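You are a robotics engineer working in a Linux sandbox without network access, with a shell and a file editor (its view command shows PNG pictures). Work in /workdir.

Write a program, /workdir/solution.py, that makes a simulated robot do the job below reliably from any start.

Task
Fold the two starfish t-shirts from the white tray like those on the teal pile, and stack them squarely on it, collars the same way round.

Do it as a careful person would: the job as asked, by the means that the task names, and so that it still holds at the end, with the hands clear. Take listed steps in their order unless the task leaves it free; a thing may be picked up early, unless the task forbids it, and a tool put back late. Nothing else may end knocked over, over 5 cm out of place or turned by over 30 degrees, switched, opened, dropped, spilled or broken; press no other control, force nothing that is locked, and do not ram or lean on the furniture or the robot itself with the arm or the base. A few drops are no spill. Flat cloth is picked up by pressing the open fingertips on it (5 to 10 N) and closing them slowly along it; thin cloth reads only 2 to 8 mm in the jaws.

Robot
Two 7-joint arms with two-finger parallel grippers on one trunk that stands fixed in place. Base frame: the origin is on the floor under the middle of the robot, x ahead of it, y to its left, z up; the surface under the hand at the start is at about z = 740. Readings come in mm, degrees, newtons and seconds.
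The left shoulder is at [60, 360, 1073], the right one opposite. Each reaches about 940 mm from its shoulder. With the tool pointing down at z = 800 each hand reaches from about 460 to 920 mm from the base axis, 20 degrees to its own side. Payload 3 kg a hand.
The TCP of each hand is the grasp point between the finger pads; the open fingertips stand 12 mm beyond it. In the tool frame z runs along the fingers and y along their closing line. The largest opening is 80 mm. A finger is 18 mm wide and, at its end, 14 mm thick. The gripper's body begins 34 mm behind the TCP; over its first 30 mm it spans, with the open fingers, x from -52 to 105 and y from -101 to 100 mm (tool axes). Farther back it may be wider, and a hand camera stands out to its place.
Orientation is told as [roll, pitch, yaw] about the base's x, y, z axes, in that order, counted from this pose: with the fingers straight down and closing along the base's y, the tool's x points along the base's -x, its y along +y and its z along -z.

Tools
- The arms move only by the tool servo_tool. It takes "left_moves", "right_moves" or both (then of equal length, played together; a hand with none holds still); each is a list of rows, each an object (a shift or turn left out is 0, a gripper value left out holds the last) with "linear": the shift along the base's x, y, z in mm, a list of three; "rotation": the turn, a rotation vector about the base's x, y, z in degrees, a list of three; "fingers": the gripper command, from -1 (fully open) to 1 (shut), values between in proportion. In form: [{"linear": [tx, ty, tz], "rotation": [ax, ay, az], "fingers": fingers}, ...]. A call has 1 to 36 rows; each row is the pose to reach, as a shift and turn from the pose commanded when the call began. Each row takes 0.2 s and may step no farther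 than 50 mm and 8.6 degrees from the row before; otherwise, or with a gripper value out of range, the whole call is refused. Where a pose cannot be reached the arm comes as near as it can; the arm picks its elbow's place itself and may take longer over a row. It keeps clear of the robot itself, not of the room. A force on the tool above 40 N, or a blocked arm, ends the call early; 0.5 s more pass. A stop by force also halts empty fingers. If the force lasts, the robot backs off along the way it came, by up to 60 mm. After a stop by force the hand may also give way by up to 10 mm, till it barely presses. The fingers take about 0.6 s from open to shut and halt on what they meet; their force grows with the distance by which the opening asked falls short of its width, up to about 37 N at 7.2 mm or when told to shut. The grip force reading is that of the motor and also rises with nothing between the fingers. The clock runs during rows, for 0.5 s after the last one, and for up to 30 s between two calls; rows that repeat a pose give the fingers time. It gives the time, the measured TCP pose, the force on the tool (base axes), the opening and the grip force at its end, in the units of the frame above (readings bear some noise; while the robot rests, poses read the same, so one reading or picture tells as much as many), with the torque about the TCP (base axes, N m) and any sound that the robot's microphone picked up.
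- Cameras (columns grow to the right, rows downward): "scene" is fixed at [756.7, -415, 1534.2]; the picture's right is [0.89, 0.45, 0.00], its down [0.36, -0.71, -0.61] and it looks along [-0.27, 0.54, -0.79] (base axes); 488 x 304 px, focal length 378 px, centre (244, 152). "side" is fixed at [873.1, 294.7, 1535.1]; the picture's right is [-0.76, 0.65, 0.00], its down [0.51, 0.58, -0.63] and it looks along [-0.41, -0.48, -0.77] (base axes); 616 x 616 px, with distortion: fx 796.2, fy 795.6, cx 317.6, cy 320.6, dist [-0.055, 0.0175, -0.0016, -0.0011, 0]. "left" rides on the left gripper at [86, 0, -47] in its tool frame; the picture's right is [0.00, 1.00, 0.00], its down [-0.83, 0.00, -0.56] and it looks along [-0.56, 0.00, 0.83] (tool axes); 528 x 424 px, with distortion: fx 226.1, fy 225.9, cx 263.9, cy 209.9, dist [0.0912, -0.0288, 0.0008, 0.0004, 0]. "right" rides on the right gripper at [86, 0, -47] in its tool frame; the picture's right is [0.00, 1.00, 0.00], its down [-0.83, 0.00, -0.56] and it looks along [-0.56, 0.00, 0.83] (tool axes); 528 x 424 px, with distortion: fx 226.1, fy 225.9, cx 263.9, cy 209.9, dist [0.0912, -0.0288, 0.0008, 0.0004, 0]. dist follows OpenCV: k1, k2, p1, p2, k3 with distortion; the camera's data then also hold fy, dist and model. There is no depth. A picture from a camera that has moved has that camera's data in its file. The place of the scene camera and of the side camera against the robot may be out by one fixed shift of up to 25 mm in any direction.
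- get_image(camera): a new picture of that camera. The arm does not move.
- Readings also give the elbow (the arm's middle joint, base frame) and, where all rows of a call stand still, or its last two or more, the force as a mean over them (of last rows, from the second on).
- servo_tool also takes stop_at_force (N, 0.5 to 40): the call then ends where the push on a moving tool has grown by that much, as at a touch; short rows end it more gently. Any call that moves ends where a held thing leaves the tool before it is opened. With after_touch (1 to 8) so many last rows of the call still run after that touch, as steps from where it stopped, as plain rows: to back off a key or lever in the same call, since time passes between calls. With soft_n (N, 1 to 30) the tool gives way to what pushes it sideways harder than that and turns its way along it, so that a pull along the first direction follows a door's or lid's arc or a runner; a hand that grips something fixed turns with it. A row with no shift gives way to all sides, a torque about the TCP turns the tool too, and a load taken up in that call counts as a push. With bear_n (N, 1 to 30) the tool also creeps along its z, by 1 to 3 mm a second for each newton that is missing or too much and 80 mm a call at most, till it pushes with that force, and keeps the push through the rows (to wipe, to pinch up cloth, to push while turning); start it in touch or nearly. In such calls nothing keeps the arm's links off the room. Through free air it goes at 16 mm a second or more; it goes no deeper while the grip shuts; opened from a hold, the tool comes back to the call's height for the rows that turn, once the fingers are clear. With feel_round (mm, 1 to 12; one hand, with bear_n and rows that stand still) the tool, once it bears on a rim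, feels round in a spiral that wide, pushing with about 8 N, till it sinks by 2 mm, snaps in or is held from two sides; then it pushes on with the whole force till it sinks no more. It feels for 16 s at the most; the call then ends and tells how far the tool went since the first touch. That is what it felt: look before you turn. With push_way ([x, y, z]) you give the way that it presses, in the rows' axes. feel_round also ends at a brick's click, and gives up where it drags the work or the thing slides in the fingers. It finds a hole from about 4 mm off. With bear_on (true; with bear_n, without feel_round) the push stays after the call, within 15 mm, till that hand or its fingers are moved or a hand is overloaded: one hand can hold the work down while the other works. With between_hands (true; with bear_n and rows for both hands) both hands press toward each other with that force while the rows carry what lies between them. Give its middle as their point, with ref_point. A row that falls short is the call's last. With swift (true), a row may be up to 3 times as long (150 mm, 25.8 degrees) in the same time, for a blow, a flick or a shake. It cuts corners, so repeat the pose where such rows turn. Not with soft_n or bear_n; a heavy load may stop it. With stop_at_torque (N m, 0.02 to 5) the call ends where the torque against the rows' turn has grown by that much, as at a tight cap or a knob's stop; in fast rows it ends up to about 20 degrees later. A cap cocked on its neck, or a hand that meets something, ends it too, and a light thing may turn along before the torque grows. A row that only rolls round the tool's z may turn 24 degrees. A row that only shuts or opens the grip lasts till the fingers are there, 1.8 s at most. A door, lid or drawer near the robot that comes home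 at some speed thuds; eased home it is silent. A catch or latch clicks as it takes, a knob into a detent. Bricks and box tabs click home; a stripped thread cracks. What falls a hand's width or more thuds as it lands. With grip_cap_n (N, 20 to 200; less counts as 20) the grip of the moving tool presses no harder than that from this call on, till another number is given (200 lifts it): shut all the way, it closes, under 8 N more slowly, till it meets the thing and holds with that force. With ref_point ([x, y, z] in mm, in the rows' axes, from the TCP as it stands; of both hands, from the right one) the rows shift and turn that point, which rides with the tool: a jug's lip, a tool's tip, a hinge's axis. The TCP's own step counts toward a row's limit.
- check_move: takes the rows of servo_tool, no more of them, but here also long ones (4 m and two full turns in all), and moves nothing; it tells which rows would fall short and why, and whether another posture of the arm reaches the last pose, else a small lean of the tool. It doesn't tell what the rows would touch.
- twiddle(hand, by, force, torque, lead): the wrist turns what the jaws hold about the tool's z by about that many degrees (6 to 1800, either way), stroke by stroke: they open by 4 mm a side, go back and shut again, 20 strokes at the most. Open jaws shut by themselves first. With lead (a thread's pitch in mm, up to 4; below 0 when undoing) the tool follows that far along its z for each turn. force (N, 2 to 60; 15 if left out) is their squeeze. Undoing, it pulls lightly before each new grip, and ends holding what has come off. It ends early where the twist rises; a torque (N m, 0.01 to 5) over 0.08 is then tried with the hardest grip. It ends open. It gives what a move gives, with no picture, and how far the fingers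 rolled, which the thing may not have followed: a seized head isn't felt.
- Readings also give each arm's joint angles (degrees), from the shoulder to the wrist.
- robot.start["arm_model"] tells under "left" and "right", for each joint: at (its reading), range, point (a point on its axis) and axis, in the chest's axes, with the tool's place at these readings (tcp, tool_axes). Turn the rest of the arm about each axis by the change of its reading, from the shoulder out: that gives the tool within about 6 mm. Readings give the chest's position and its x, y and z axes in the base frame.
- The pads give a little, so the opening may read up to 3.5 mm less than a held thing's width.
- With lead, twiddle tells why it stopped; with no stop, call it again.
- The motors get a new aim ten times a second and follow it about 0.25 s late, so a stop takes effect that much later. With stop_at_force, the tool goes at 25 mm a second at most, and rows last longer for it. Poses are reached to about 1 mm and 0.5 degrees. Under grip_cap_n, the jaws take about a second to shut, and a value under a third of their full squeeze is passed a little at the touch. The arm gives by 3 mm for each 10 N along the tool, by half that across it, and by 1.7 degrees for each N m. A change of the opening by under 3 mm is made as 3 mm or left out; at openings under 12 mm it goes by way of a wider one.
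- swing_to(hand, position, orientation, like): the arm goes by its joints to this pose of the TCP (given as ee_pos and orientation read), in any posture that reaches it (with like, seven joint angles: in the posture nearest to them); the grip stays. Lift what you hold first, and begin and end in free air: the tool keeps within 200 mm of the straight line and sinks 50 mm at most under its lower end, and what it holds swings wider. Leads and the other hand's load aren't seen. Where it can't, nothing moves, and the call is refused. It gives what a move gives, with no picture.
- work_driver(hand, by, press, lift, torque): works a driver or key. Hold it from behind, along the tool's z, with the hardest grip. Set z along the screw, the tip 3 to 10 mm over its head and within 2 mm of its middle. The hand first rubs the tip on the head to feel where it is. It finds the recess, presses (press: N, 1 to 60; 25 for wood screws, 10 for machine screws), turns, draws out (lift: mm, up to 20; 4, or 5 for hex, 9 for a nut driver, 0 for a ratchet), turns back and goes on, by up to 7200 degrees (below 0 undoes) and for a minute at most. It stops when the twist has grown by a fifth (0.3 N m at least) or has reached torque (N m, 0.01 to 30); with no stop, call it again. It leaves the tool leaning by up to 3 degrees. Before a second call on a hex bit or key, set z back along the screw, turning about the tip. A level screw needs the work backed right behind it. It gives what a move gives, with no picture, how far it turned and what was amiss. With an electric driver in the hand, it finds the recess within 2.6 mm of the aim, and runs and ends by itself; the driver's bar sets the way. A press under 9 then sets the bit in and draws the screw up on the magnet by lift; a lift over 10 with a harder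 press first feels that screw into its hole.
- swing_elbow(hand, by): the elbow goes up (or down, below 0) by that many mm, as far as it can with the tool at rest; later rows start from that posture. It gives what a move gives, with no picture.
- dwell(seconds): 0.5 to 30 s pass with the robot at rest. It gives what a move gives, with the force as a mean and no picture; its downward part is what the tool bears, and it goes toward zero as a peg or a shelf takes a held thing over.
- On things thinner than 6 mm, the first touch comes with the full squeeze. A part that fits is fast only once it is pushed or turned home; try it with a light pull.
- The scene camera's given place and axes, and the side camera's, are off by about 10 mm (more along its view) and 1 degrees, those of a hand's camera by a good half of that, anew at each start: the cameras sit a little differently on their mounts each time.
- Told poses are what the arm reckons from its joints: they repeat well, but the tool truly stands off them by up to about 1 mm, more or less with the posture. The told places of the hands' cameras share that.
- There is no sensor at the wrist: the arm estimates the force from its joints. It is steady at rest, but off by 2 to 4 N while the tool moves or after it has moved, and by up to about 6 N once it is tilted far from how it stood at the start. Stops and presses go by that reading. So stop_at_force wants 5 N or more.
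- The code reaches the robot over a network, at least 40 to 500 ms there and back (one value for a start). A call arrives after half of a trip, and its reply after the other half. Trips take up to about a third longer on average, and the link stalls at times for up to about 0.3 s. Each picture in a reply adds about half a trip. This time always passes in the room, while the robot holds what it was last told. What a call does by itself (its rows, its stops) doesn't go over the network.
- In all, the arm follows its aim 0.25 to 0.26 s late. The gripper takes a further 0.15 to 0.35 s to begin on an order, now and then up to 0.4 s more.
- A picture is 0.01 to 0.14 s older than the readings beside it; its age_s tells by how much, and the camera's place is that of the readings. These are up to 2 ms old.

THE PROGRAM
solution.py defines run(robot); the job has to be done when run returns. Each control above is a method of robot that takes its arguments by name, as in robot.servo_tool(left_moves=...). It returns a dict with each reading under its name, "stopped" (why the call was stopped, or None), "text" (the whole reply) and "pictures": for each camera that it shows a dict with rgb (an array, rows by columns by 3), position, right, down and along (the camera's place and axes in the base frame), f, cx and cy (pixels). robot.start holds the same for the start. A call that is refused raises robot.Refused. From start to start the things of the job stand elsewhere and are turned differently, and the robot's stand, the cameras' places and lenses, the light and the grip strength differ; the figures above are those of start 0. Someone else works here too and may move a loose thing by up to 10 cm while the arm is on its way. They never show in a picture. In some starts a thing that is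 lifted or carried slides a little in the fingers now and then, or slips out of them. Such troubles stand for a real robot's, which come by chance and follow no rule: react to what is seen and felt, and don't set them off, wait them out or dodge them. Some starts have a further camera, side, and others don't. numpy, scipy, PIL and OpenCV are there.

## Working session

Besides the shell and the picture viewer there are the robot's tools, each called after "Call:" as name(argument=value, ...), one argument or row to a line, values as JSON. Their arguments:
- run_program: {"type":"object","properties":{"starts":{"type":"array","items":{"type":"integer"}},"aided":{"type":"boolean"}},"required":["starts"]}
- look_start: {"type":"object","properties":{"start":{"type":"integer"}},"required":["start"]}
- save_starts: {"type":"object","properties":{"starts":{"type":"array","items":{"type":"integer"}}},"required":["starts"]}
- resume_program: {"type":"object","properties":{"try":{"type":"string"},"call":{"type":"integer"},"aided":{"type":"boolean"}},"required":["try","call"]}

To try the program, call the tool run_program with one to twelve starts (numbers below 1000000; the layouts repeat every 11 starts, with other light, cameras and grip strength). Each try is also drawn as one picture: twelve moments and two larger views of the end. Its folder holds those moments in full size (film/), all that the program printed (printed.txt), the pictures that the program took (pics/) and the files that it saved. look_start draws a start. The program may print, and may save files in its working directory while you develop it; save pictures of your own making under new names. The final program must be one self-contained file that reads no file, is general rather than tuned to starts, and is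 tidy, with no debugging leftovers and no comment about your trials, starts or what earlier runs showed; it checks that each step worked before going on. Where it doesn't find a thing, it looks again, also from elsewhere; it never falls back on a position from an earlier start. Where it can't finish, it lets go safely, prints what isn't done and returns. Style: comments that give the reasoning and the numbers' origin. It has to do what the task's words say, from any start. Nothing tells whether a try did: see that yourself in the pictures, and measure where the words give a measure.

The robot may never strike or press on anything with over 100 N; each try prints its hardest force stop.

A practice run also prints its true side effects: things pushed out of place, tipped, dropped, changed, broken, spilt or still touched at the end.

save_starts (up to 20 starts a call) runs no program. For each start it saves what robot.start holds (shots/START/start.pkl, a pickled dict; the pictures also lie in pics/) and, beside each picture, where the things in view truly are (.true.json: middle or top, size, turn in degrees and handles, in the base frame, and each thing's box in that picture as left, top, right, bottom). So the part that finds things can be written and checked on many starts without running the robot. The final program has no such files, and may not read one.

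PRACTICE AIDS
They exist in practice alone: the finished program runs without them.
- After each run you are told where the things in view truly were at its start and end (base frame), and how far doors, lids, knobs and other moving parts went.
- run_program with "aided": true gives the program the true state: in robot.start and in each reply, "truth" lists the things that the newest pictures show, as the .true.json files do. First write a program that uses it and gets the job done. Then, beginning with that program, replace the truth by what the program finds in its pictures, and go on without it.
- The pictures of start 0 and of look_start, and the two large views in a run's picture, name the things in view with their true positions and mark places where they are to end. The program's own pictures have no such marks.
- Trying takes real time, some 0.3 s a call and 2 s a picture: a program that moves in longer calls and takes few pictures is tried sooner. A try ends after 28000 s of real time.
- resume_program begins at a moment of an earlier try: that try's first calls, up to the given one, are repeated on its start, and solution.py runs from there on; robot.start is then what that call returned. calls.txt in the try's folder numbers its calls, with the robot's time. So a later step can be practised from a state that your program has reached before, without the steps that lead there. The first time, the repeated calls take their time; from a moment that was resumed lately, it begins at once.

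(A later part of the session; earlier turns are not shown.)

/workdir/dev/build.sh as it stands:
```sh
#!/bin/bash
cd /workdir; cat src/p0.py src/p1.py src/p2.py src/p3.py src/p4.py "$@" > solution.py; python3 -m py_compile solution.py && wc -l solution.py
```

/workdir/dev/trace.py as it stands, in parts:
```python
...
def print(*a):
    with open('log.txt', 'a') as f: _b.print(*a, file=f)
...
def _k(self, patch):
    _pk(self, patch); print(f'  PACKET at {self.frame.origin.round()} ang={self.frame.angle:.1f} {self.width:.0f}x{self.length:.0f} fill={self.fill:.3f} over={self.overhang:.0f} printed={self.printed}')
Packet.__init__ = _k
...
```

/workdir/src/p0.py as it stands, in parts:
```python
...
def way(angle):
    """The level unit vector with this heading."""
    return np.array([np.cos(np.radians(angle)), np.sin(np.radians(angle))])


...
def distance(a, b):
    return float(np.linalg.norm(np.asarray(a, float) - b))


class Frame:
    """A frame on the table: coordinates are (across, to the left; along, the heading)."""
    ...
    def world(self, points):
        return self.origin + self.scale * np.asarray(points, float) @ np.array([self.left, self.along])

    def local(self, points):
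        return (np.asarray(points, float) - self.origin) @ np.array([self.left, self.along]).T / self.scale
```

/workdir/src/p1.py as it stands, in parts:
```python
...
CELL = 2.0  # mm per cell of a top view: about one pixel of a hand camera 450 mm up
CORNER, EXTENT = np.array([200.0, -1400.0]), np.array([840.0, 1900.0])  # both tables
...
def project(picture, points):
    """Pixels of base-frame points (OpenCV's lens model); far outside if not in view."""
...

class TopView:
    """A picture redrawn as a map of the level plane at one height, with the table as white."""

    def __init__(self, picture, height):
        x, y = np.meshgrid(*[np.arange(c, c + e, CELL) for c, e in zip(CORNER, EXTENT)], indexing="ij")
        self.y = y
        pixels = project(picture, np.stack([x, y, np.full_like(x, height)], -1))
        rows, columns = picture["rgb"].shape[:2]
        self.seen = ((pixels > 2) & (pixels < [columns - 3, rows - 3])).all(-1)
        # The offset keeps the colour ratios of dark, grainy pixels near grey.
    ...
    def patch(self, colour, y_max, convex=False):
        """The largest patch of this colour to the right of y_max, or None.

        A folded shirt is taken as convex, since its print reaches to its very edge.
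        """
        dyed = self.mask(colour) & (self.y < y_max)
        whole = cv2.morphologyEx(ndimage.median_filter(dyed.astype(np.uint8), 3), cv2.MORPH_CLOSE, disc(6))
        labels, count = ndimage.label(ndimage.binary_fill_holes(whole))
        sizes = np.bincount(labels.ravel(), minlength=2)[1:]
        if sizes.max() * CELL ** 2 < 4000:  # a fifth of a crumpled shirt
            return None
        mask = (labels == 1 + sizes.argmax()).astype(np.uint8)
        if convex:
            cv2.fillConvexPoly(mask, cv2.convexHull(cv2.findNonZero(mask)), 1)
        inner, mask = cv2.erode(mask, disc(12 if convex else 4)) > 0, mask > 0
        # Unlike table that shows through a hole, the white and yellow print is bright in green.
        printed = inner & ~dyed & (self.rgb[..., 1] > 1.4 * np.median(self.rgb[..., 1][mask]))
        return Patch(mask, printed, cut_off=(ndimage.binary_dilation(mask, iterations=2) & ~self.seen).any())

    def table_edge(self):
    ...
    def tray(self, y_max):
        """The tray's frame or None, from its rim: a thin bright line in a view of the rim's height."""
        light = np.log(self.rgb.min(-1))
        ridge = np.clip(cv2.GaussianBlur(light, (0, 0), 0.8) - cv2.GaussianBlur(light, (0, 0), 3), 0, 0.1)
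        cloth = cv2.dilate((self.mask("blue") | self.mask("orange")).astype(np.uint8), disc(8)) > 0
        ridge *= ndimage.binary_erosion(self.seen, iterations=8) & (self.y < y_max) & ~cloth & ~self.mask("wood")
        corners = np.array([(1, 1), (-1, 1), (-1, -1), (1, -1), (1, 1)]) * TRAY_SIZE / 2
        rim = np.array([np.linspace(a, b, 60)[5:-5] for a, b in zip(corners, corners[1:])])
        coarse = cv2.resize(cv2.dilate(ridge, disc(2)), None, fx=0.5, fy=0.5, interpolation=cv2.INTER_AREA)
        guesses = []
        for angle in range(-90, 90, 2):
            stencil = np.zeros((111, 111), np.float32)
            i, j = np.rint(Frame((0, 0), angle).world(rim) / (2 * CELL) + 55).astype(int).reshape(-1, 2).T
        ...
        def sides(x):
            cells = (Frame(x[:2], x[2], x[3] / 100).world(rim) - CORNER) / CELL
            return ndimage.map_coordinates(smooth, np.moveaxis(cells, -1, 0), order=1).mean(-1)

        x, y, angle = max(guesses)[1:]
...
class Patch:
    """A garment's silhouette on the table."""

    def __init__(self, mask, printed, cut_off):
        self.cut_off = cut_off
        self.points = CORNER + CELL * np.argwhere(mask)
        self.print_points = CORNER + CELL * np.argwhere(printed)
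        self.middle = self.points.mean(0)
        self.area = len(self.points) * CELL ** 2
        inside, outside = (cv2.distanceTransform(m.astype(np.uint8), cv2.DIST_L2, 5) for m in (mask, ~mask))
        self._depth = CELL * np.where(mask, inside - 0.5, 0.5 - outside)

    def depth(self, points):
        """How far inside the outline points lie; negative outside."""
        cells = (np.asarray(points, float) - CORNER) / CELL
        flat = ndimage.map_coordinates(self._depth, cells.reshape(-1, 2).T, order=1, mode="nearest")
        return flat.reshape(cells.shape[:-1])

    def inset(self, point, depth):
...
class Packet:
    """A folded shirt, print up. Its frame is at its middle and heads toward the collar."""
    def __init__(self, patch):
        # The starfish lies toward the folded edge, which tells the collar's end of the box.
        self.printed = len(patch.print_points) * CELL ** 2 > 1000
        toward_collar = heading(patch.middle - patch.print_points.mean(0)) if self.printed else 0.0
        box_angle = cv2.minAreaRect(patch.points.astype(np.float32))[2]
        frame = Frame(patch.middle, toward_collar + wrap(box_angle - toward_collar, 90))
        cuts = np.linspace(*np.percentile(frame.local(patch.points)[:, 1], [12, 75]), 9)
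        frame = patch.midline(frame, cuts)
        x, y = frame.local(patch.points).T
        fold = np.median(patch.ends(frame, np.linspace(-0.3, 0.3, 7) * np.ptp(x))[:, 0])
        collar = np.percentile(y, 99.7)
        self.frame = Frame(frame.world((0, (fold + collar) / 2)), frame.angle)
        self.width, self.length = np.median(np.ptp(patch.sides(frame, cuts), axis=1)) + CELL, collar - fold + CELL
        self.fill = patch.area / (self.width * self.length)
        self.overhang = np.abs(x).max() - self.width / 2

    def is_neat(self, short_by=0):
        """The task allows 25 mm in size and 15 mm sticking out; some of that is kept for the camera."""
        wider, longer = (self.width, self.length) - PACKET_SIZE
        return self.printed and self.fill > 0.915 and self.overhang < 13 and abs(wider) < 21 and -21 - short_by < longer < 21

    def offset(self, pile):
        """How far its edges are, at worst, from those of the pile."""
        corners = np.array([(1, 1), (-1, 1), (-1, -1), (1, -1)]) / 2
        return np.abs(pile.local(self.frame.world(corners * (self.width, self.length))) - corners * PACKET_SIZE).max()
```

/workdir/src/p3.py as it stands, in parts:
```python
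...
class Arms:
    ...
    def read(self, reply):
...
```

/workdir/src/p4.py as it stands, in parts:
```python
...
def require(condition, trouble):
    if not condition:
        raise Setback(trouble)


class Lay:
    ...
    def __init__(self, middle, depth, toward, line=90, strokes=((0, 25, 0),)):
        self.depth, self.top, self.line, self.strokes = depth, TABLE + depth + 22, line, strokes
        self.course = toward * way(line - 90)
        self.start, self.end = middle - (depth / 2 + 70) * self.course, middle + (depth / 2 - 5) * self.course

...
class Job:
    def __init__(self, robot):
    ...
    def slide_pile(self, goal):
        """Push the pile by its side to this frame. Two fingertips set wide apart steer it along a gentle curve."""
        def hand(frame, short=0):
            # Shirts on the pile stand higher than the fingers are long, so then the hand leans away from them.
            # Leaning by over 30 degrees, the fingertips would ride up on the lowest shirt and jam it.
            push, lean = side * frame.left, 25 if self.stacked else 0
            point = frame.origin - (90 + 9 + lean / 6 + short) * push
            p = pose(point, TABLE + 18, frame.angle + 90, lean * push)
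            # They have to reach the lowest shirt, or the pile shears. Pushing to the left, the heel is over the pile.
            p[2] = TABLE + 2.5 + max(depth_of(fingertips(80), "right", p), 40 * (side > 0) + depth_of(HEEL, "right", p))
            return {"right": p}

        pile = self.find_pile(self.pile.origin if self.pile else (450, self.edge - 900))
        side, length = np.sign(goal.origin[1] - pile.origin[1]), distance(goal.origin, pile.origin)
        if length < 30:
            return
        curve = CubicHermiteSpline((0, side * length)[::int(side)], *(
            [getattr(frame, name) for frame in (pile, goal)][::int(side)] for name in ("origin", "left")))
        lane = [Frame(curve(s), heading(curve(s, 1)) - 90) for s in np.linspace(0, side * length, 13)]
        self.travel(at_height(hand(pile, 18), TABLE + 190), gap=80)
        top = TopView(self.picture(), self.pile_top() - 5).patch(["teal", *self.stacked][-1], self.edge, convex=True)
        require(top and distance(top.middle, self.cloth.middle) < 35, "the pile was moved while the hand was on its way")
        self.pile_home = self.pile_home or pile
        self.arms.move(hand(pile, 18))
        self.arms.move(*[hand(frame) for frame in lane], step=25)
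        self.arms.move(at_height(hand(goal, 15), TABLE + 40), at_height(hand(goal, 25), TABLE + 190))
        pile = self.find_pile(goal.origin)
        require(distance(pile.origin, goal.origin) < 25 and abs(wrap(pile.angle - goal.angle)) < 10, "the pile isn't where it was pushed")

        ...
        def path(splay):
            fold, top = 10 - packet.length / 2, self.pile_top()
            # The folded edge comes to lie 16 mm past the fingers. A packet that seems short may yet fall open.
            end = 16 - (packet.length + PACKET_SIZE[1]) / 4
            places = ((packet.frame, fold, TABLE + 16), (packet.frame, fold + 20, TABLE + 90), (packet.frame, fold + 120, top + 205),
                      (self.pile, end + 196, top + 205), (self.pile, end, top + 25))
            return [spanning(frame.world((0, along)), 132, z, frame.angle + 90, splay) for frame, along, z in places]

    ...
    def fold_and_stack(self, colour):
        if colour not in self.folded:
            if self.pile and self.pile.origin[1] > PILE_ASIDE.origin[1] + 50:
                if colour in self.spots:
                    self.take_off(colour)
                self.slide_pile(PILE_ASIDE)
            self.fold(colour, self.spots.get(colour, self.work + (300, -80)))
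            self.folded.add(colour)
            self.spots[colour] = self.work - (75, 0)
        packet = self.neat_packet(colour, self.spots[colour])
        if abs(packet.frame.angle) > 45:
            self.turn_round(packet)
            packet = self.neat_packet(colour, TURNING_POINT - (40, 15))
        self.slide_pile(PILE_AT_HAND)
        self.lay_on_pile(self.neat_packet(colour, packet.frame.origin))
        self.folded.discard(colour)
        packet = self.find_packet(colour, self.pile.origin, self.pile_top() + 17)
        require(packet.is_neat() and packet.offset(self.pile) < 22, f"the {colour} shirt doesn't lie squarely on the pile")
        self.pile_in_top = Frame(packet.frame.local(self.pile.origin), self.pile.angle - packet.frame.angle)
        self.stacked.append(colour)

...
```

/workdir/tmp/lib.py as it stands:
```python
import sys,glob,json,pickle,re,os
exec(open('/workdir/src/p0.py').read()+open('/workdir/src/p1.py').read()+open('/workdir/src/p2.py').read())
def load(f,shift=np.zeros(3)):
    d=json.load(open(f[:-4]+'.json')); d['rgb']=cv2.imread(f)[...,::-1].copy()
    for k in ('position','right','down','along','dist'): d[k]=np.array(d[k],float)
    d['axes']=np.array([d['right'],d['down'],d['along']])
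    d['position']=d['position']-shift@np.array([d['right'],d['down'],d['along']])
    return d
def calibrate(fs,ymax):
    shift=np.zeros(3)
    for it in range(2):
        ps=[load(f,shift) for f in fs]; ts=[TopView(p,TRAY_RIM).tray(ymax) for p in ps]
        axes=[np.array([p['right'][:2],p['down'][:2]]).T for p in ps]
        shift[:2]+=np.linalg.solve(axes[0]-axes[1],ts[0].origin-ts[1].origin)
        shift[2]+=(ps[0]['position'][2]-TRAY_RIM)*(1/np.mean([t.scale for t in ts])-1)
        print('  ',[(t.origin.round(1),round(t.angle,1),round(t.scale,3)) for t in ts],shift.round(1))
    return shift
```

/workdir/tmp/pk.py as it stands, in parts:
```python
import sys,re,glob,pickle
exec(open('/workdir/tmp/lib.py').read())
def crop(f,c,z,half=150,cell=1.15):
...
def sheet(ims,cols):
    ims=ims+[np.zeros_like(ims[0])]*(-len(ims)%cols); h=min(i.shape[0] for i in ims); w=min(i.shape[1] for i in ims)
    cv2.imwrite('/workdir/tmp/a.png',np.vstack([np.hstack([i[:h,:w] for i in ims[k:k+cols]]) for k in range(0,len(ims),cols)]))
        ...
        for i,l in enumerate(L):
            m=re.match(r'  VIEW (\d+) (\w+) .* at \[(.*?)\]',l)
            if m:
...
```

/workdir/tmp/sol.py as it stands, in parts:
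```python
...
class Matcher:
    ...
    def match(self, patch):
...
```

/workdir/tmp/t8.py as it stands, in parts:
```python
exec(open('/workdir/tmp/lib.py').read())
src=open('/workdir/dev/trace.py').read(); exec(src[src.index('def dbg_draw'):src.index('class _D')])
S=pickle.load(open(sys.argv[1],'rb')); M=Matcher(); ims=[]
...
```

```bash
cd /workdir; grep -v "CAN" runs/033_start44/log.txt | awk '/lay_on_pile/{f=1} f' | cut -c1-240 | sed 's/|l \[4[01][0-9], 1[23][0-9], 97[0-9]\][^|]*//'
```

```text
 25 lay_on_pile/pinch_for        n= 6 t=274.1 dt=3.1 real=3 |l [411, -121, 835] F=[0, 1, 1] g=44.0 J=[35, 27, 17, 126, -9, 14, -14] |r [450, -247, 834] F=[0, -1, 0] g=44.0 J=[13, 7, 3, 152, 34, 25, -124]
 26 _pi/pinch                    n= 2 t=276.0 dt=1.9 real=11 |l [411, -120, 770] F=[-1, 0, 0] g=44.0 J=[39, 36, 12, 124, -12, 8, -12] |r [451, -243, 769] F=[0, -2, 0] g=44.0 J=[10, 20, 8, 149, 44, 16, -134]
 27 _pi/pinch                    n= 7 t=279.2 dt=3.2 real=34 |l [411, -124, 762] F=[-1, 3, 6] g=6.0 J=[41, 38, 11, 123, -12, 7, -12] |r [451, -241, 762] F=[-1, -1, 7] g=5.7 J=[10, 21, 9, 148, 45, 15, -135]
 28 fold_and_stack/lay_on_pile   n=16 t=283.3 dt=4.1 real=36 |l [562, -304, 981] F=[1, -1, 0] g=6.0 J=[40, 56, 23, 52, -12, 60, -32] |r [567, -436, 982] F=[0, -1, -1] g=5.5 J=[0, 3, -12, 129, 18, 54, -116]
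 29 fold_and_stack/lay_on_pile   n= 9 t=285.9 dt=2.6 real=28 |l [368, -311, 806] F=[1, 1, 1] g=6.0 J=[47, 51, 20, 90, -17, 29, -15] |r [373, -444, 806] F=[2, 0, 3] g=5.4 J=[-2, 5, -11, 163, 42, 21, -146]
 30 lay_on_pile/put_down         n= 1 t=287.6 dt=1.7 real=17 |l [368, -311, 806] F=[0, 0, 0] g=39.9 J=[47, 51, 20, 90, -17, 29, -15] |r [373, -444, 806] F=[0, -1, 1] g=40.4 J=[-2, 5, -11, 163, 42, 22, -146]
 31 lay_on_pile/put_down         n= 3 t=289.0 dt=1.4 real=10 |l [348, -312, 905] F=[1, 2, 0] g=40.0 J=[46, 39, 24, 94, -14, 36, -14] |r [352, -445, 905] F=[0, -1, -1] g=40.4 J=[-10, -22, -12, 169, 13, 39, -124]
 32 find_packet/find             n= 5 t=291.6 dt=2.6 real=4 |r [511, -375, 1032] F=[1, -2, -2] g=80.0 J=[-15, -1, 13, 123, -1, 80, -1]
  T blue t-shirt [442.0, -378.0, 793.0] [[509.0, -356.0, 798.0], [532.0, -414.0, 791.0], [478.0, -375.0, 799.0], [456.0, -382.0, 793.0]] [533.0, -365.0, 788.0] 814.0
  T teal [450.0, -374.0, 770.0] -87.0
  T teal [452.0, -375.0, 750.0] -88.0
  VIEW 7 blue area=34 at [ 449. -378.] cut=False open=0.28 top=814.0
  PACKET at [ 448. -379.] ang=-0.3 186x190 fill=0.964 over=6 printed=True
  OFFSET 11 local [-4. -1.] dang=-2.6
STEP True
 34 find_packet/find             n= 1 t=293.8 dt=2.2 real=2 |r [511, -374, 1031] F=[0, -3, -1] g=80.0 J=[-14, -1, 13, 123, -1, 80, -1]
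  T blue t-shirt [442.0, -378.0, 793.0] [[509.0, -356.0, 798.0], [532.0, -414.0, 791.0], [478.0, -375.0, 799.0], [456.0, -382.0, 793.0]] [533.0, -365.0, 788.0] 814.0
  T teal [450.0, -374.0, 770.0] -87.0
  T teal [452.0, -375.0, 750.0] -88.0
  VIEW 8 blue area=34 at [ 449. -378.] cut=False open=0.28 top=814.0
  PACKET at [ 448. -378.] ang=-0.6 186x191 fill=0.960 over=4 printed=True
 36 _mine/slide_pile             n= 5 t=296.3 dt=2.5 real=2 |r [445, -253, 929] F=[1, -3, 1] g=80.0 J=[0, -7, 24, 149, -27, 51, -50]
  T blue t-shirt [442.0, -378.0, 793.0] [[509.0, -356.0, 798.0], [532.0, -414.0, 791.0], [478.0, -375.0, 799.0], [456.0, -382.0, 793.0]] [533.0, -365.0, 788.0] 814.0
  T teal [450.0, -374.0, 770.0] -87.0
  T teal [452.0, -375.0, 750.0] -88.0
  VIEW 9 blue area=28 at [ 446. -363.] cut=True open=0.28 top=814.0
 38 _mine/slide_pile             n= 4 t=298.5 dt=2.2 real=2 |r [445, -254, 758] F=[1, -2, 2] g=80.0 J=[-1, 24, 19, 143, -59, 38, -20]
 39 _mine/slide_pile             n=13 t=301.9 dt=3.4 real=28 |r [449, -567, 757] F=[2, 2, 1] g=80.0 J=[-23, 25, -6, 141, -83, 19, -37]
 40 _mine/slide_pile             n= 5 t=303.6 dt=1.7 real=4 |r [450, -541, 930] F=[0, -2, -1] g=80.0 J=[-21, -7, 0, 153, -46, 34, -73]
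 41 find_packet/find             n= 5 t=305.4 dt=1.8 real=2 |r [512, -671, 1033] F=[0, -3, -3] g=80.0 J=[-24, 14, -7, 104, -10, 81, -28]
  T blue t-shirt [451.0, -667.0, 793.0] [[520.0, -650.0, 797.0], [540.0, -712.0, 791.0], [488.0, -667.0, 798.0], [465.0, -673.0, 793.0]] [544.0, -661.0, 787.0] 811.0
  T teal [459.0, -663.0, 770.0] -92.0
  T teal [461.0, -669.0, 750.0] -92.0
  VIEW 10 blue area=35 at [ 458. -668.] cut=False open=0.29 top=811.0
  PACKET at [ 459. -669.] ang=-4.7 189x191 fill=0.958 over=5 printed=True
STEP True
 43 find_packet/find             n= 1 t=307.0 dt=1.6 real=1 |r [523, -664, 1030] F=[0, -3, -1] g=80.0 J=[-24, 15, -6, 104, -10, 81, -27]
  T blue t-shirt [451.0, -667.0, 793.0] [[520.0, -650.0, 797.0], [540.0, -712.0, 791.0], [488.0, -667.0, 798.0], [465.0, -673.0, 793.0]] [544.0, -661.0, 787.0] 811.0
  T teal [459.0, -663.0, 770.0] -92.0
  T teal [461.0, -669.0, 750.0] -92.0
  VIEW 11 blue area=34 at [ 458. -668.] cut=False open=0.29 top=811.0
  PACKET at [ 458. -670.] ang=-4.5 187x192 fill=0.954 over=6 printed=True
 45 _mine/slide_pile             n= 5 t=310.1 dt=3.1 real=3 |r [456, -786, 930] F=[0, -2, -2] g=80.0 J=[-55, 26, 3, 102, 15, 72, -147]
  T blue t-shirt [451.0, -667.0, 793.0] [[520.0, -650.0, 797.0], [540.0, -712.0, 791.0], [488.0, -667.0, 798.0], [465.0, -673.0, 793.0]] [544.0, -661.0, 787.0] 811.0
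  T teal [459.0, -663.0, 770.0] -92.0
  T teal [461.0, -669.0, 750.0] -92.0
  VIEW 12 blue area=40 at [ 457. -664.] cut=False open=0.29 top=811.0
 47 _mine/slide_pile             n= 4 t=312.9 dt=2.8 real=3 |r [454, -787, 758] F=[0, -1, -1] g=80.0 J=[-55, 44, 4, 101, 16, 56, -151]
 48 _mine/slide_pile             n=13 t=316.3 dt=3.4 real=29 |r [450, -475, 757] F=[0, -4, -2] g=80.0 J=[-43, 25, 20, 144, 34, 27, -145]
 49 _mine/slide_pile             n= 5 t=318.0 dt=1.7 real=10 |r [450, -500, 929] F=[-1, -1, -2] g=80.0 J=[-45, -3, 18, 144, 28, 55, -137]
 50 find_packet/find             n= 6 t=320.8 dt=2.8 real=3 |r [512, -373, 1032] F=[0, -3, -2] g=80.0 J=[-36, -1, 35, 123, 0, 80, -2]
  T blue t-shirt [431.0, -378.0, 793.0] [[499.0, -356.0, 797.0], [523.0, -416.0, 791.0], [468.0, -375.0, 798.0], [445.0, -383.0, 793.0]] [523.0, -365.0, 787.0] 811.0
  T teal [439.0, -374.0, 770.0] -87.0
  T teal [440.0, -375.0, 750.0] -88.0
  VIEW 13 blue area=34 at [ 438. -378.] cut=False open=0.29 top=811.0
  PACKET at [ 438. -379.] ang=-0.4 188x190 fill=0.959 over=3 printed=True
STEP True
 52 find_packet/find             n= 1 t=323.0 dt=2.2 real=2 |r [501, -374, 1031] F=[0, -3, -1] g=80.0 J=[-36, -3, 34, 125, 1, 80, -3]
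  T blue t-shirt [431.0, -378.0, 793.0] [[499.0, -356.0, 797.0], [523.0, -416.0, 791.0], [468.0, -375.0, 798.0], [445.0, -383.0, 793.0]] [523.0, -365.0, 787.0] 811.0
  T teal [439.0, -374.0, 770.0] -87.0
  T teal [440.0, -375.0, 750.0] -88.0
  VIEW 14 blue area=34 at [ 438. -378.] cut=False open=0.29 top=811.0
  PACKET at [ 438. -379.] ang=-0.2 188x190 fill=0.962 over=5 printed=True
  T blue t-shirt [431.0, -378.0, 793.0] [[499.0, -356.0, 797.0], [523.0, -416.0, 791.0], [468.0, -375.0, 798.0], [445.0, -383.0, 793.0]] [523.0, -365.0, 787.0] 811.0
  T teal [439.0, -374.0, 770.0] -87.0
  T teal [440.0, -375.0, 750.0] -88.0
  VIEW 15 blue area=38 at [ 437. -378.] cut=False open=0.29 top=811.0
 55 _mine/check_stack            n= 4 t=325.8 dt=2.8 real=2 |r [519, -543, 1020] F=[1, -1, 0] g=80.0 J=[-40, -6, 18, 133, 2, 53, -84]
STEP True
 56 take_off/find                n= 4 t=327.4 dt=1.6 real=2 |r [500, -377, 1145] F=[0, -2, -1] g=80.0 J=[-40, -9, 36, 113, 3, 96, -6]
  T blue t-shirt [431.0, -378.0, 793.0] [[499.0, -356.0, 797.0], [523.0, -416.0, 791.0], [468.0, -375.0, 798.0], [445.0, -383.0, 793.0]] [523.0, -365.0, 787.0] 811.0
  T teal [439.0, -374.0, 770.0] -87.0
  T teal [440.0, -375.0, 750.0] -88.0
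  VIEW 16 blue area=35 at [ 437. -379.] cut=False open=0.29 top=811.0
 58 off/take_off                 n= 3 t=329.8 dt=2.4 real=2 |r [444, -380, 910] F=[-1, -1, 0] g=29.7 J=[-38, -13, 38, 158, 14, 34, -10]
 59 off/take_off                 n= 4 t=335.2 dt=5.4 real=15 |r [444, -380, 802] F=[0, -2, 3] g=29.7 J=[-38, 13, 29, 157, -26, 14, 19]
 60 _pi/pinch                    n= 1 t=336.2 dt=1.0 real=6 |r [445, -380, 801] F=[1, -3, 7] g=29.6 J=[-38, 13, 29, 157, -27, 13, 20]
 61 _pi/pinch                    n= 5 t=342.7 dt=6.5 real=47 |r [444, -380, 802] F=[-1, -1, 7] g=4.0 J=[-38, 13, 28, 157, -27, 14, 20]
 62 off/take_off                 n= 9 t=345.3 dt=2.6 real=17 |r [443, -380, 1197] F=[1, -1, -1] g=3.9 J=[-40, -37, 28, 131, 16, 84, -16]
 63 let_go/set_down              n= 7 t=347.4 dt=2.1 real=9 |r [620, -132, 1161] F=[-1, -2, 0] g=3.9 J=[-33, 16, 63, 95, -14, 78, 35]
 64 let_go/set_down              n= 8 t=349.8 dt=2.4 real=10 |r [620, -131, 834] F=[0, -1, 1] g=3.9 J=[-19, 39, 42, 113, -39, 43, 50]
 65 take_off/let_go              n= 1 t=351.4 dt=1.6 real=6 |r [620, -132, 834] F=[0, -1, 0] g=39.8 J=[-19, 39, 42, 113, -39, 42, 50]
 66 let_go/lift                  n= 3 t=352.7 dt=1.3 real=3 |r [620, -133, 930] F=[0, -1, -1] g=39.8 J=[-26, 30, 51, 114, -30, 51, 45]
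 67 off/find                     n= 3 t=354.0 dt=1.3 real=1 |r [572, -201, 1145] F=[0, -2, -2] g=79.8 J=[-41, 19, 65, 93, -8, 98, 26]
  T teal [439.0, -374.0, 770.0] -87.0
  VIEW 17 blue area=23 at [ 590. -136.] cut=False open=0.22 top=830.0
STEP True
 69 find_packet/find             n= 4 t=357.1 dt=3.1 real=2 |r [521, -541, 1020] F=[-1, -3, 1] g=79.8 J=[-63, -7, 41, 133, 5, 52, -85]
 70 SWING t=360.0 dt=2.9 [520, -542, 1020] [-23, -6, 1, 133, 0, 52, -82] None
 71 find_packet/find             n= 4 t=361.7 dt=1.7 real=1 |r [500, -375, 1009] F=[-2, -4, 0] g=79.8 J=[-15, -1, 14, 127, -1, 76, -1]
  T teal [439.0, -374.0, 770.0] -87.0
  T teal [440.0, -375.0, 750.0] -88.0
  VIEW 18 teal area=30 at [ 438. -375.] cut=False None
  PACKET at [ 439. -374.] ang=2.3 168x185 fill=0.951 over=2 printed=True
 73 _mine/slide_pile             n= 5 t=364.0 dt=2.3 real=2 |r [435, -257, 930] F=[1, -2, 1] g=79.8 J=[1, -14, 16, 157, 6, 36, -82]
  T teal [439.0, -374.0, 770.0] -87.0
  T teal [440.0, -375.0, 750.0] -88.0
  VIEW 19 teal area=12 at [ 432. -329.] cut=True None
Setback: the pile was moved while the hand was on its way
 75 _mine/let_go                 n= 1 t=366.0 dt=2.0 real=1 |r [435, -257, 930] F=[0, -2, 1] g=39.8 J=[1, -14, 16, 157, 6, 36, -82]
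 76 let_go/lift                  n= 1 t=366.9 dt=0.9 real=1 |r [435, -257, 930] F=[0, -2, 1] g=39.8 J=[1, -14, 16, 157, 6, 36, -82]
STEP False
```

```bash
cd /workdir; python3 - <<'E'
p='src/p4.py'; s=open(p).read()
a='''require(top and distance(top.middle, self.cloth.middle) < 35, "the pile was moved while the hand was on its way")'''
assert a in s
s=s.replace(a,'''require(top and np.percentile(self.cloth.depth(top.points), 10) > -18, "the pile was moved while the hand was on its way")''')
open(p,'w').write(s)
E
cat > tmp/col0.py <<'E'
exec(open('/workdir/tmp/lib.py').read())
out=[]
for w in ('023','027','028','029','030','032','033'):
  for lf in sorted(glob.glob(f'/workdir/runs/{w}_*/log.txt')):
    last=None; nteal=0
    for l in open(lf):
        m=re.match(r'  VIEW (\d+) (\w+)',l)
        if m: v,col=int(m[1]),m[2]
        m=re.match(r'  PACKET at \[(.*?)\] ang=(\S+) (\d+)x(\d+) fill=(\S+) over=(\S+) printed=True',l)
        if m and float(m[5])>0.9 and 150<int(m[3])<205 and 150<int(m[4])<215:
            pos=np.array(m[1].split(),float)
            if col=='teal':
                nteal+=1
                if nteal>1 or w!='023': continue
            elif last is not None and np.linalg.norm(pos-last)<5: continue
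            else: last=pos
            f=lf.replace('log.txt',f'v{v:03d}.pkl')
            if os.path.exists(f): out.append(f)
print(len(out)); json.dump(out,open('/workdir/tmp/packets.json','w'))
d=pickle.load(open(out[0],'rb')); print(d.keys(), d.get('plane'), d['args'])
E
python3 tmp/col0.py; cat tmp/pk.py
```

```text
61
dict_keys(['pic', 'truth', 'colour', 'args', 't', 'call', 'plane']) 775.0 (np.float64(195.0), True)
import sys,re,glob,pickle
exec(open('/workdir/tmp/lib.py').read())
def crop(f,c,z,half=150,cell=1.15):
    d=pickle.load(open(f,'rb')); pic=d['pic']
    x,y=np.meshgrid(np.arange(c[0]+half,c[0]-half,-cell),np.arange(c[1]+half,c[1]-half,-cell),indexing='ij')
    im=cv2.remap(pic['rgb'],project(pic,np.stack([x,y,np.full_like(x,z)],-1)),None,cv2.INTER_CUBIC)[...,::-1]
    im=np.clip(im.astype(float)*(150/np.median(im[:20])),0,255).astype(np.uint8).copy()
    o=next((o for o in d['truth'] or [] if o['name'].startswith(d['colour']+' t-')),None)
    cv2.putText(im,f.split('/')[-2][-2:]+' '+f[-7:-4]+(f" top={o['top_z']:.0f}" if o else ''),(3,14),0,.45,(0,255,255),1)
    return im,d
def sheet(ims,cols):
    ims=ims+[np.zeros_like(ims[0])]*(-len(ims)%cols); h=min(i.shape[0] for i in ims); w=min(i.shape[1] for i in ims)
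    cv2.imwrite('/workdir/tmp/a.png',np.vstack([np.hstack([i[:h,:w] for i in ims[k:k+cols]]) for k in range(0,len(ims),cols)]))
if __name__=='__main__':
    ims=[]
    for lf in sorted(glob.glob(f'runs/{sys.argv[1]}_*/log.txt')):
        L=open(lf).read().split('\n'); last=None; want=False
        for i,l in enumerate(L):
            m=re.match(r'  VIEW (\d+) (\w+) .* at \[(.*?)\]',l)
            if m:
                last=(lf[:-7]+f'v{int(m[1]):03d}.pkl',np.array(m[3].split(),float))
                if want and m[2]!='teal':
                    ims.append(crop(*last,pickle.load(open(last[0],'rb'))['plane'])[0]); want=False
            if 'draw_onto_pile' in l and 'n=' in l and not want and 'put_down' not in l and last and last[1][1]>-500:
                ims.append(crop(*last,756)[0]); want=True
    sheet(ims,7+1)
```

```bash
cd /workdir; cat > tmp/col1.py <<'E'
exec(open('/workdir/tmp/lib.py').read())
exec(open('/workdir/tmp/pk.py').read().split("if __name__")[0])
fs=json.load(open(sys.argv[1] if len(sys.argv)>1 else '/workdir/tmp/packets.json'))
def seams(view):
    light=np.log(view.rgb.sum(-1))
    return np.clip(cv2.GaussianBlur(light,(0,0),2.5)-cv2.GaussianBlur(light,(0,0),0.7),-0.03,0.05)
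t=np.radians(np.linspace(-72,72,41))
def collar(P,dark,A=52,B=58):
    arc=np.stack([A*np.sin(t),-B*np.cos(t)],-1)
    best=[]
    xs=np.arange(-44,45,2); ys=P.length/2+np.arange(-30,9,2)
    off=np.stack(np.meshgrid(xs,ys,indexing='ij'),-1)
    for ang in range(-16,17,4):
      for k in (0.9,1,1.1):
        pts=off[:,:,None]+Frame((0,0),0).local(Frame((0,0),ang).world(arc*(k,1)))
        cells=(P.frame.world(pts)-CORNER)/CELL
        sc=ndimage.map_coordinates(dark,np.moveaxis(cells,-1,0),order=1).mean(-1)
        i,j=np.unravel_index(sc.argmax(),sc.shape); best.append((sc.max(),ang,k,xs[i],ys[j],pts[i,j]))
    return max(best,key=lambda b:b[0])
ims=[]
for f in fs:
    d=pickle.load(open(f,'rb')); v=TopView(d['pic'],d['plane']); p=v.patch(d['colour'],d['args'][0],True); P=Packet(p)
    sc,ang,k,x0,y0,pts=collar(P,seams(v))
    x,y=np.meshgrid(np.arange(120,-120,-1.2),np.arange(120,-120,-1.2))
    W=P.frame.world(np.stack([x,y],-1))
    im=cv2.remap(d['pic']['rgb'],project(d['pic'],np.concatenate([W,np.full((*x.shape,1),d['plane'])],-1)),None,cv2.INTER_CUBIC)[...,::-1]
    im=np.clip(im.astype(float)*(150/np.median(im[:12])),0,255).astype(np.uint8).copy()
    for q in pts[::4]: cv2.circle(im,(int((120-q[0])/1.2),int((120-q[1])/1.2)),1,(0,255,0),-1)
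    star=P.frame.local(p.print_points).mean(0)
    cv2.putText(im,f"{f.split('/')[-2][1:3]}/{f.split('/')[-2][-2:]}/{f[-6:-4]} {P.width:.0f}x{P.length:.0f}",(2,11),0,.4,(0,0,0),1)
    cv2.putText(im,f"{sc*1000:.0f} x{x0} y{y0-P.length/2:.0f} a{ang} s{star[0]:.0f}",(2,196),0,.45,(0,0,255),1)
    ims.append(im)
sheet(ims,10)
E
time python3 tmp/col1.py
```

```text
real	0m15.144s
user	0m14.002s
sys	0m0.778s
```

View /workdir/tmp/a.png

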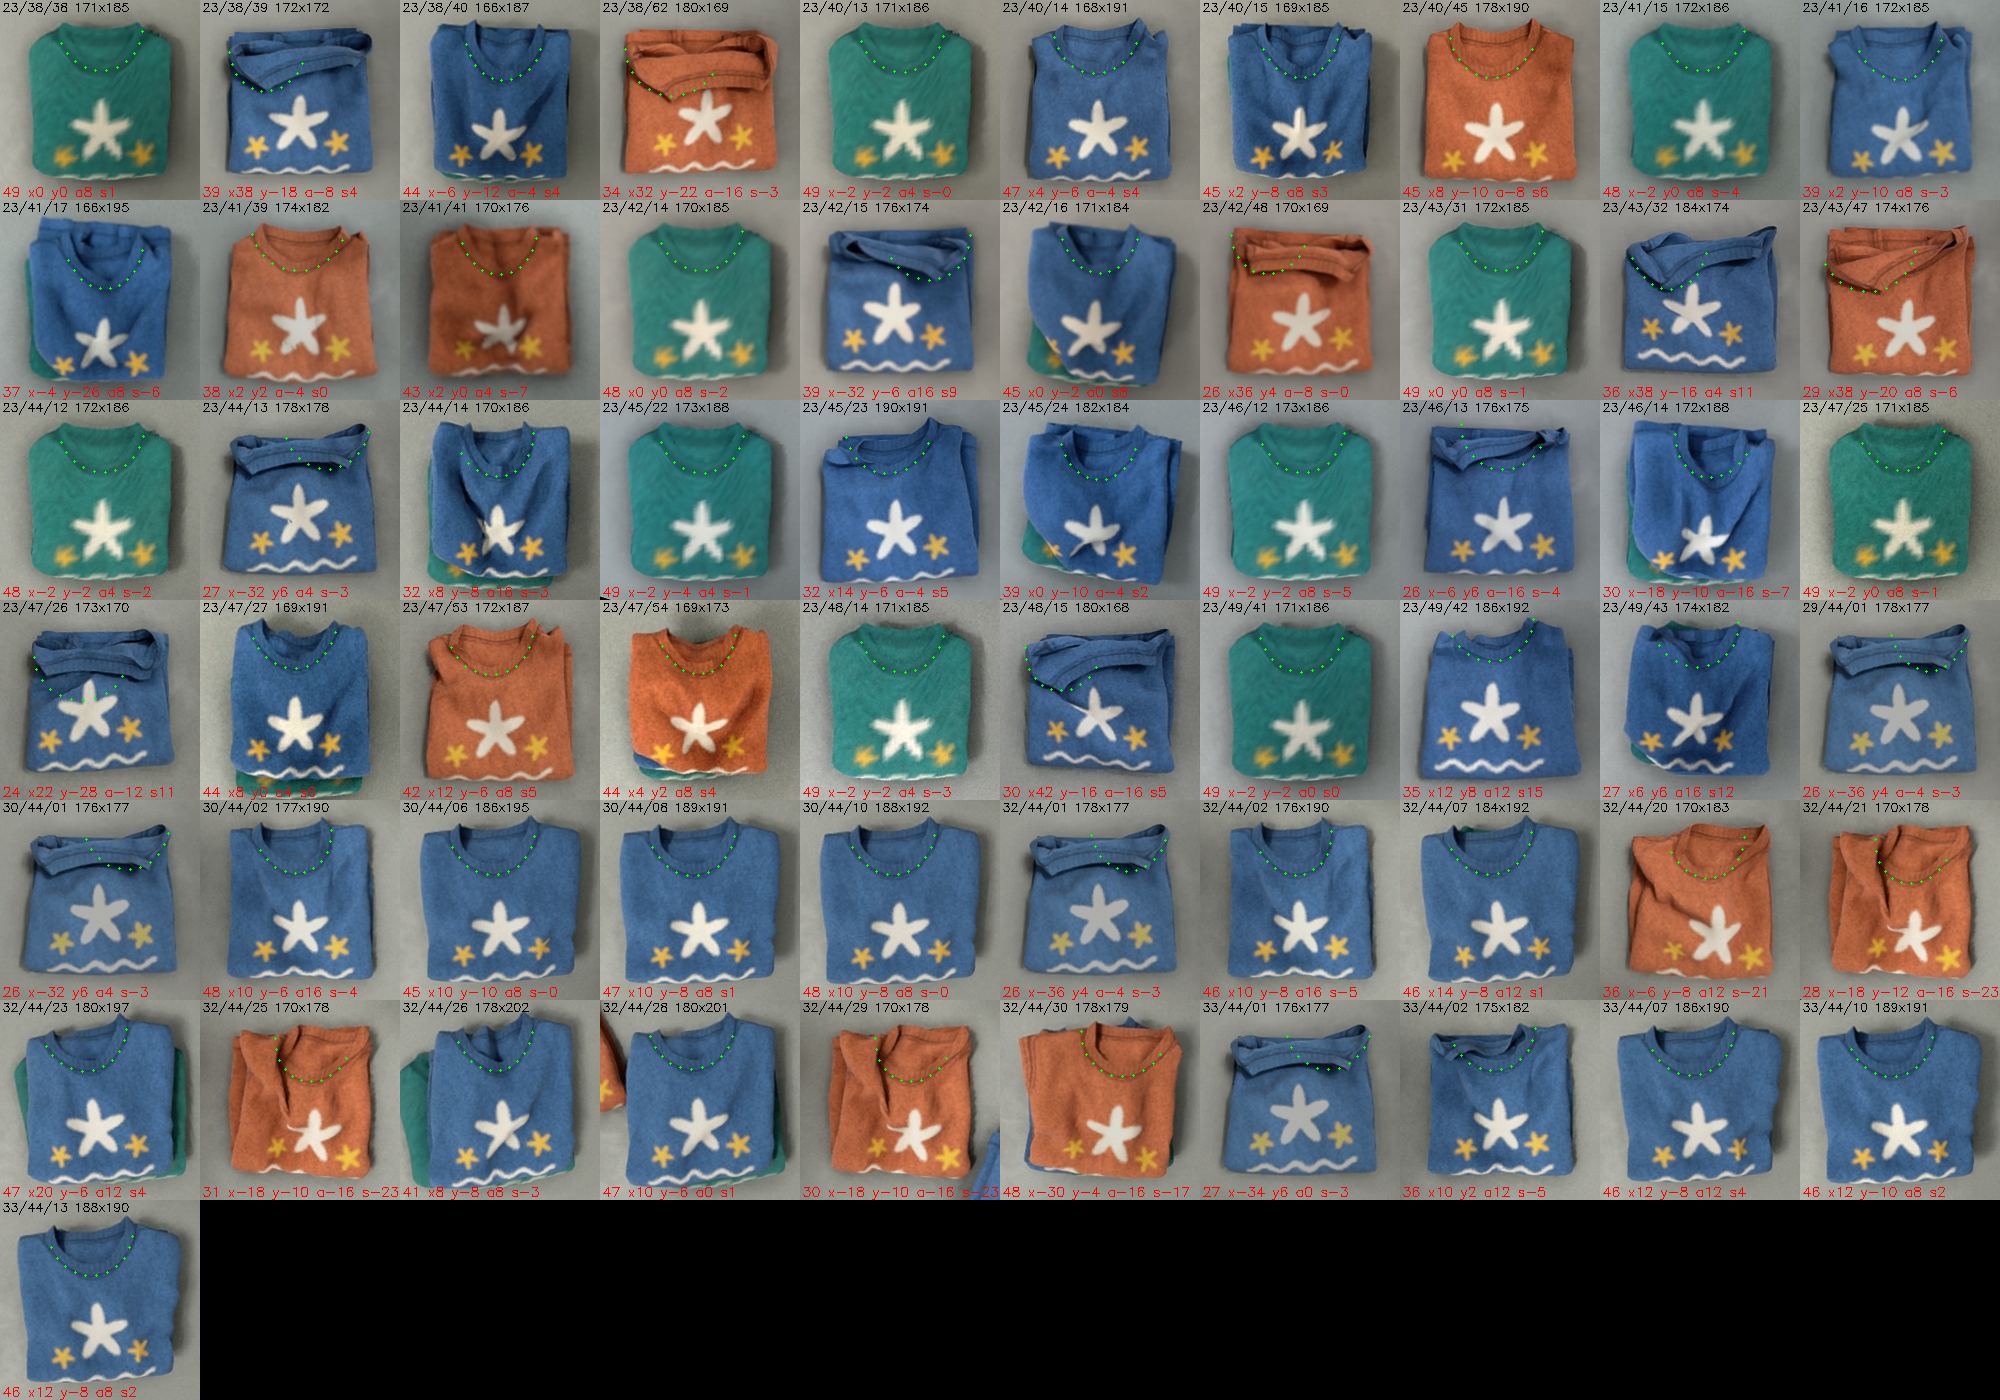

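```bash
cd /workdir; python3 - <<'E'
p='src/p1.py'; s=open(p).read()
def rep(a,b,cnt=1):
    global s
    assert s.count(a)==cnt,(a,s.count(a))
    s=s.replace(a,b)
rep('''        return Patch(mask, printed, cut_off=(ndimage.binary_dilation(mask, iterations=2) & ~self.seen).any())
''','''        return Patch(self, mask, printed)

    def lines(self, width):
        """How much brighter than its surroundings each cell is, as a ratio's logarithm."""
        light = np.log(self.rgb.min(-1) if width > 5 else self.rgb.sum(-1))
        return cv2.GaussianBlur(light, (0, 0), 0.8) - cv2.GaussianBlur(light, (0, 0), 3)
''') if False else None
rep('''        return Patch(mask, printed, cut_off=(ndimage.binary_dilation(mask, iterations=2) & ~self.seen).any())
''','''        return Patch(self, mask, printed)
''')
rep('''    def __init__(self, mask, printed, cut_off):
        self.cut_off = cut_off
''','''    def __init__(self, view, mask, printed):
        self.view = view
        self.cut_off = (ndimage.binary_dilation(mask, iterations=2) & ~view.seen).any()
''')
rep('''        cells = (np.asarray(points, float) - CORNER) / CELL
        flat = ndimage.map_coordinates(self._depth, cells.reshape(-1, 2).T, order=1, mode="nearest")
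        return flat.reshape(cells.shape[:-1])
''','''        return sample(self._depth, points)
''')
rep('''            cells = (Frame(x[:2], x[2], x[3] / 100).world(rim) - CORNER) / CELL
            return ndimage.map_coordinates(smooth, np.moveaxis(cells, -1, 0), order=1).mean(-1)
''','''            return sample(smooth, Frame(x[:2], x[2], x[3] / 100).world(rim)).mean(-1)
''')
rep('''        light = np.log(self.rgb.min(-1))
        ridge = np.clip(cv2.GaussianBlur(light, (0, 0), 0.8) - cv2.GaussianBlur(light, (0, 0), 3), 0, 0.1)
''','''        ridge = np.clip(thin_lines(self.rgb.min(-1)), 0, 0.1)
''')
rep('''class TopView:
''','''def sample(top_view, points):
    """A map's values at points of the table."""
    cells = (np.asarray(points, float) - CORNER) / CELL
    return ndimage.map_coordinates(top_view, cells.reshape(-1, 2).T, order=1, mode="nearest").reshape(cells.shape[:-1])


def thin_lines(brightness):
    """By what fraction each cell is brighter than its surroundings, whatever the light."""
    light = np.log(brightness)
    return cv2.GaussianBlur(light, (0, 0), 0.8) - cv2.GaussianBlur(light, (0, 0), 3)


class TopView:
''')
rep('''        self.overhang = np.abs(x).max() - self.width / 2
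''','''        self.overhang = np.abs(x).max() - self.width / 2
        self.patch = patch
''')
rep('''        return self.printed and self.fill > 0.915 and self.overhang < 13 and abs(wider) < 21 and -21 - short_by < longer < 21
''','''        return (self.fill > 0.915 and self.overhang < 13 and abs(wider) < 21 and -21 - short_by < longer < 21
                and self.printed and abs(self.frame.local(self.patch.print_points)[:, 0].mean()) < 19)

    def collar(self):
        """How clearly the collar's seam shows, a dark half ellipse that hangs from the end, and how far to the left."""
        dark = np.clip(-thin_lines(self.patch.view.rgb.sum(-1)), -0.03, 0.05)  # lest a crease's shadow outweigh it
        seam = np.array([way(angle) for angle in np.linspace(-162, -18, 41)])
        places = np.array([(x, self.length / 2 + y) for x in range(-44, 45, 2) for y in range(-26, 9, 2)])
        scores = np.max([sample(dark, self.frame.world(places[:, None] + Frame((0, 0), skew).world(seam * (half, 58))[:, ::-1])).mean(-1)
                         for skew in range(-16, 17, 4) for half in (47, 52, 57)], axis=0)
        return scores.max(), places[scores.argmax(), 0]

    def shows_collar(self):
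        """In the middle. An open collar scores 0.035 to 0.05; one that is turned back, less or at the side."""
        clearness, aside = self.collar()
        return clearness > 0.032 and abs(aside) < 24
''')
open(p,'w').write(s)
p='src/p4.py'; s=open(p).read()
rep('''        require(packet.is_neat() and packet.offset(self.pile) < 22, f"the {colour} shirt doesn't lie squarely on the pile")
''','''        require(packet.is_neat() and packet.shows_collar(), f"the {colour} shirt doesn't lie neatly on the pile")
        require(packet.offset(self.pile) < 22, f"the {colour} shirt doesn't lie squarely on the pile")
''')
open(p,'w').write(s)
p='dev/trace.py'; s=open(p).read()
rep('''over={self.overhang:.0f} printed={self.printed}')''','''over={self.overhang:.0f} printed={self.printed}', 'collar %.3f %d' % self.collar(), 'star', self.printed and round(self.frame.local(patch.print_points)[:, 0].mean()))''')
open(p,'w').write(s)
E
cat > tmp/col2.py <<'E'
exec(open('/workdir/tmp/lib.py').read())
out=[]
for f in json.load(open('/workdir/tmp/packets.json')):
    d=pickle.load(open(f,'rb')); v=TopView(d['pic'],d['plane']); p=v.patch(d['colour'],d['args'][0],True); P=Packet(p)
    c=P.collar(); out.append(f"{c[0]*1000:.0f},{c[1]:.0f}{'' if P.shows_collar() else '*'}{'' if P.is_neat(18) else '!'}")
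for k in range(0,len(out),10): print(' '.join(f'{o:10s}' for o in out[k:k+10]))
E
time python3 tmp/col2.py; dev/build.sh dev/trace.py
```

```text
50,0       41,34*     46,-4      36,30*     50,-2      48,4       46,2       46,8       49,-2      41,2      
39,-4      41,2       45,2       49,0       41,-32*    45,2!      28,38*     50,0       39,34*     32,36*    
49,-2      29,-36*    32,8       50,-2      35,14      40,0!      49,-2      28,44*     30,-18*    50,-2     
25,42*     45,8       46,10      45,4       49,-2      32,42*     50,-2      39,12      27,4*      28,-36*   
27,-36*    49,10      47,10      48,10      48,10      28,-36*    48,8       48,14      37,-6!     28,-18*!  
48,20      31,-18*!   42,8       49,10      30,-18*!   49,-30*    28,-36*    37,10      47,12      47,12     
47,12     
1377 solution.py
real	0m16.330s
user	0m15.994s
sys	0m0.602s
```

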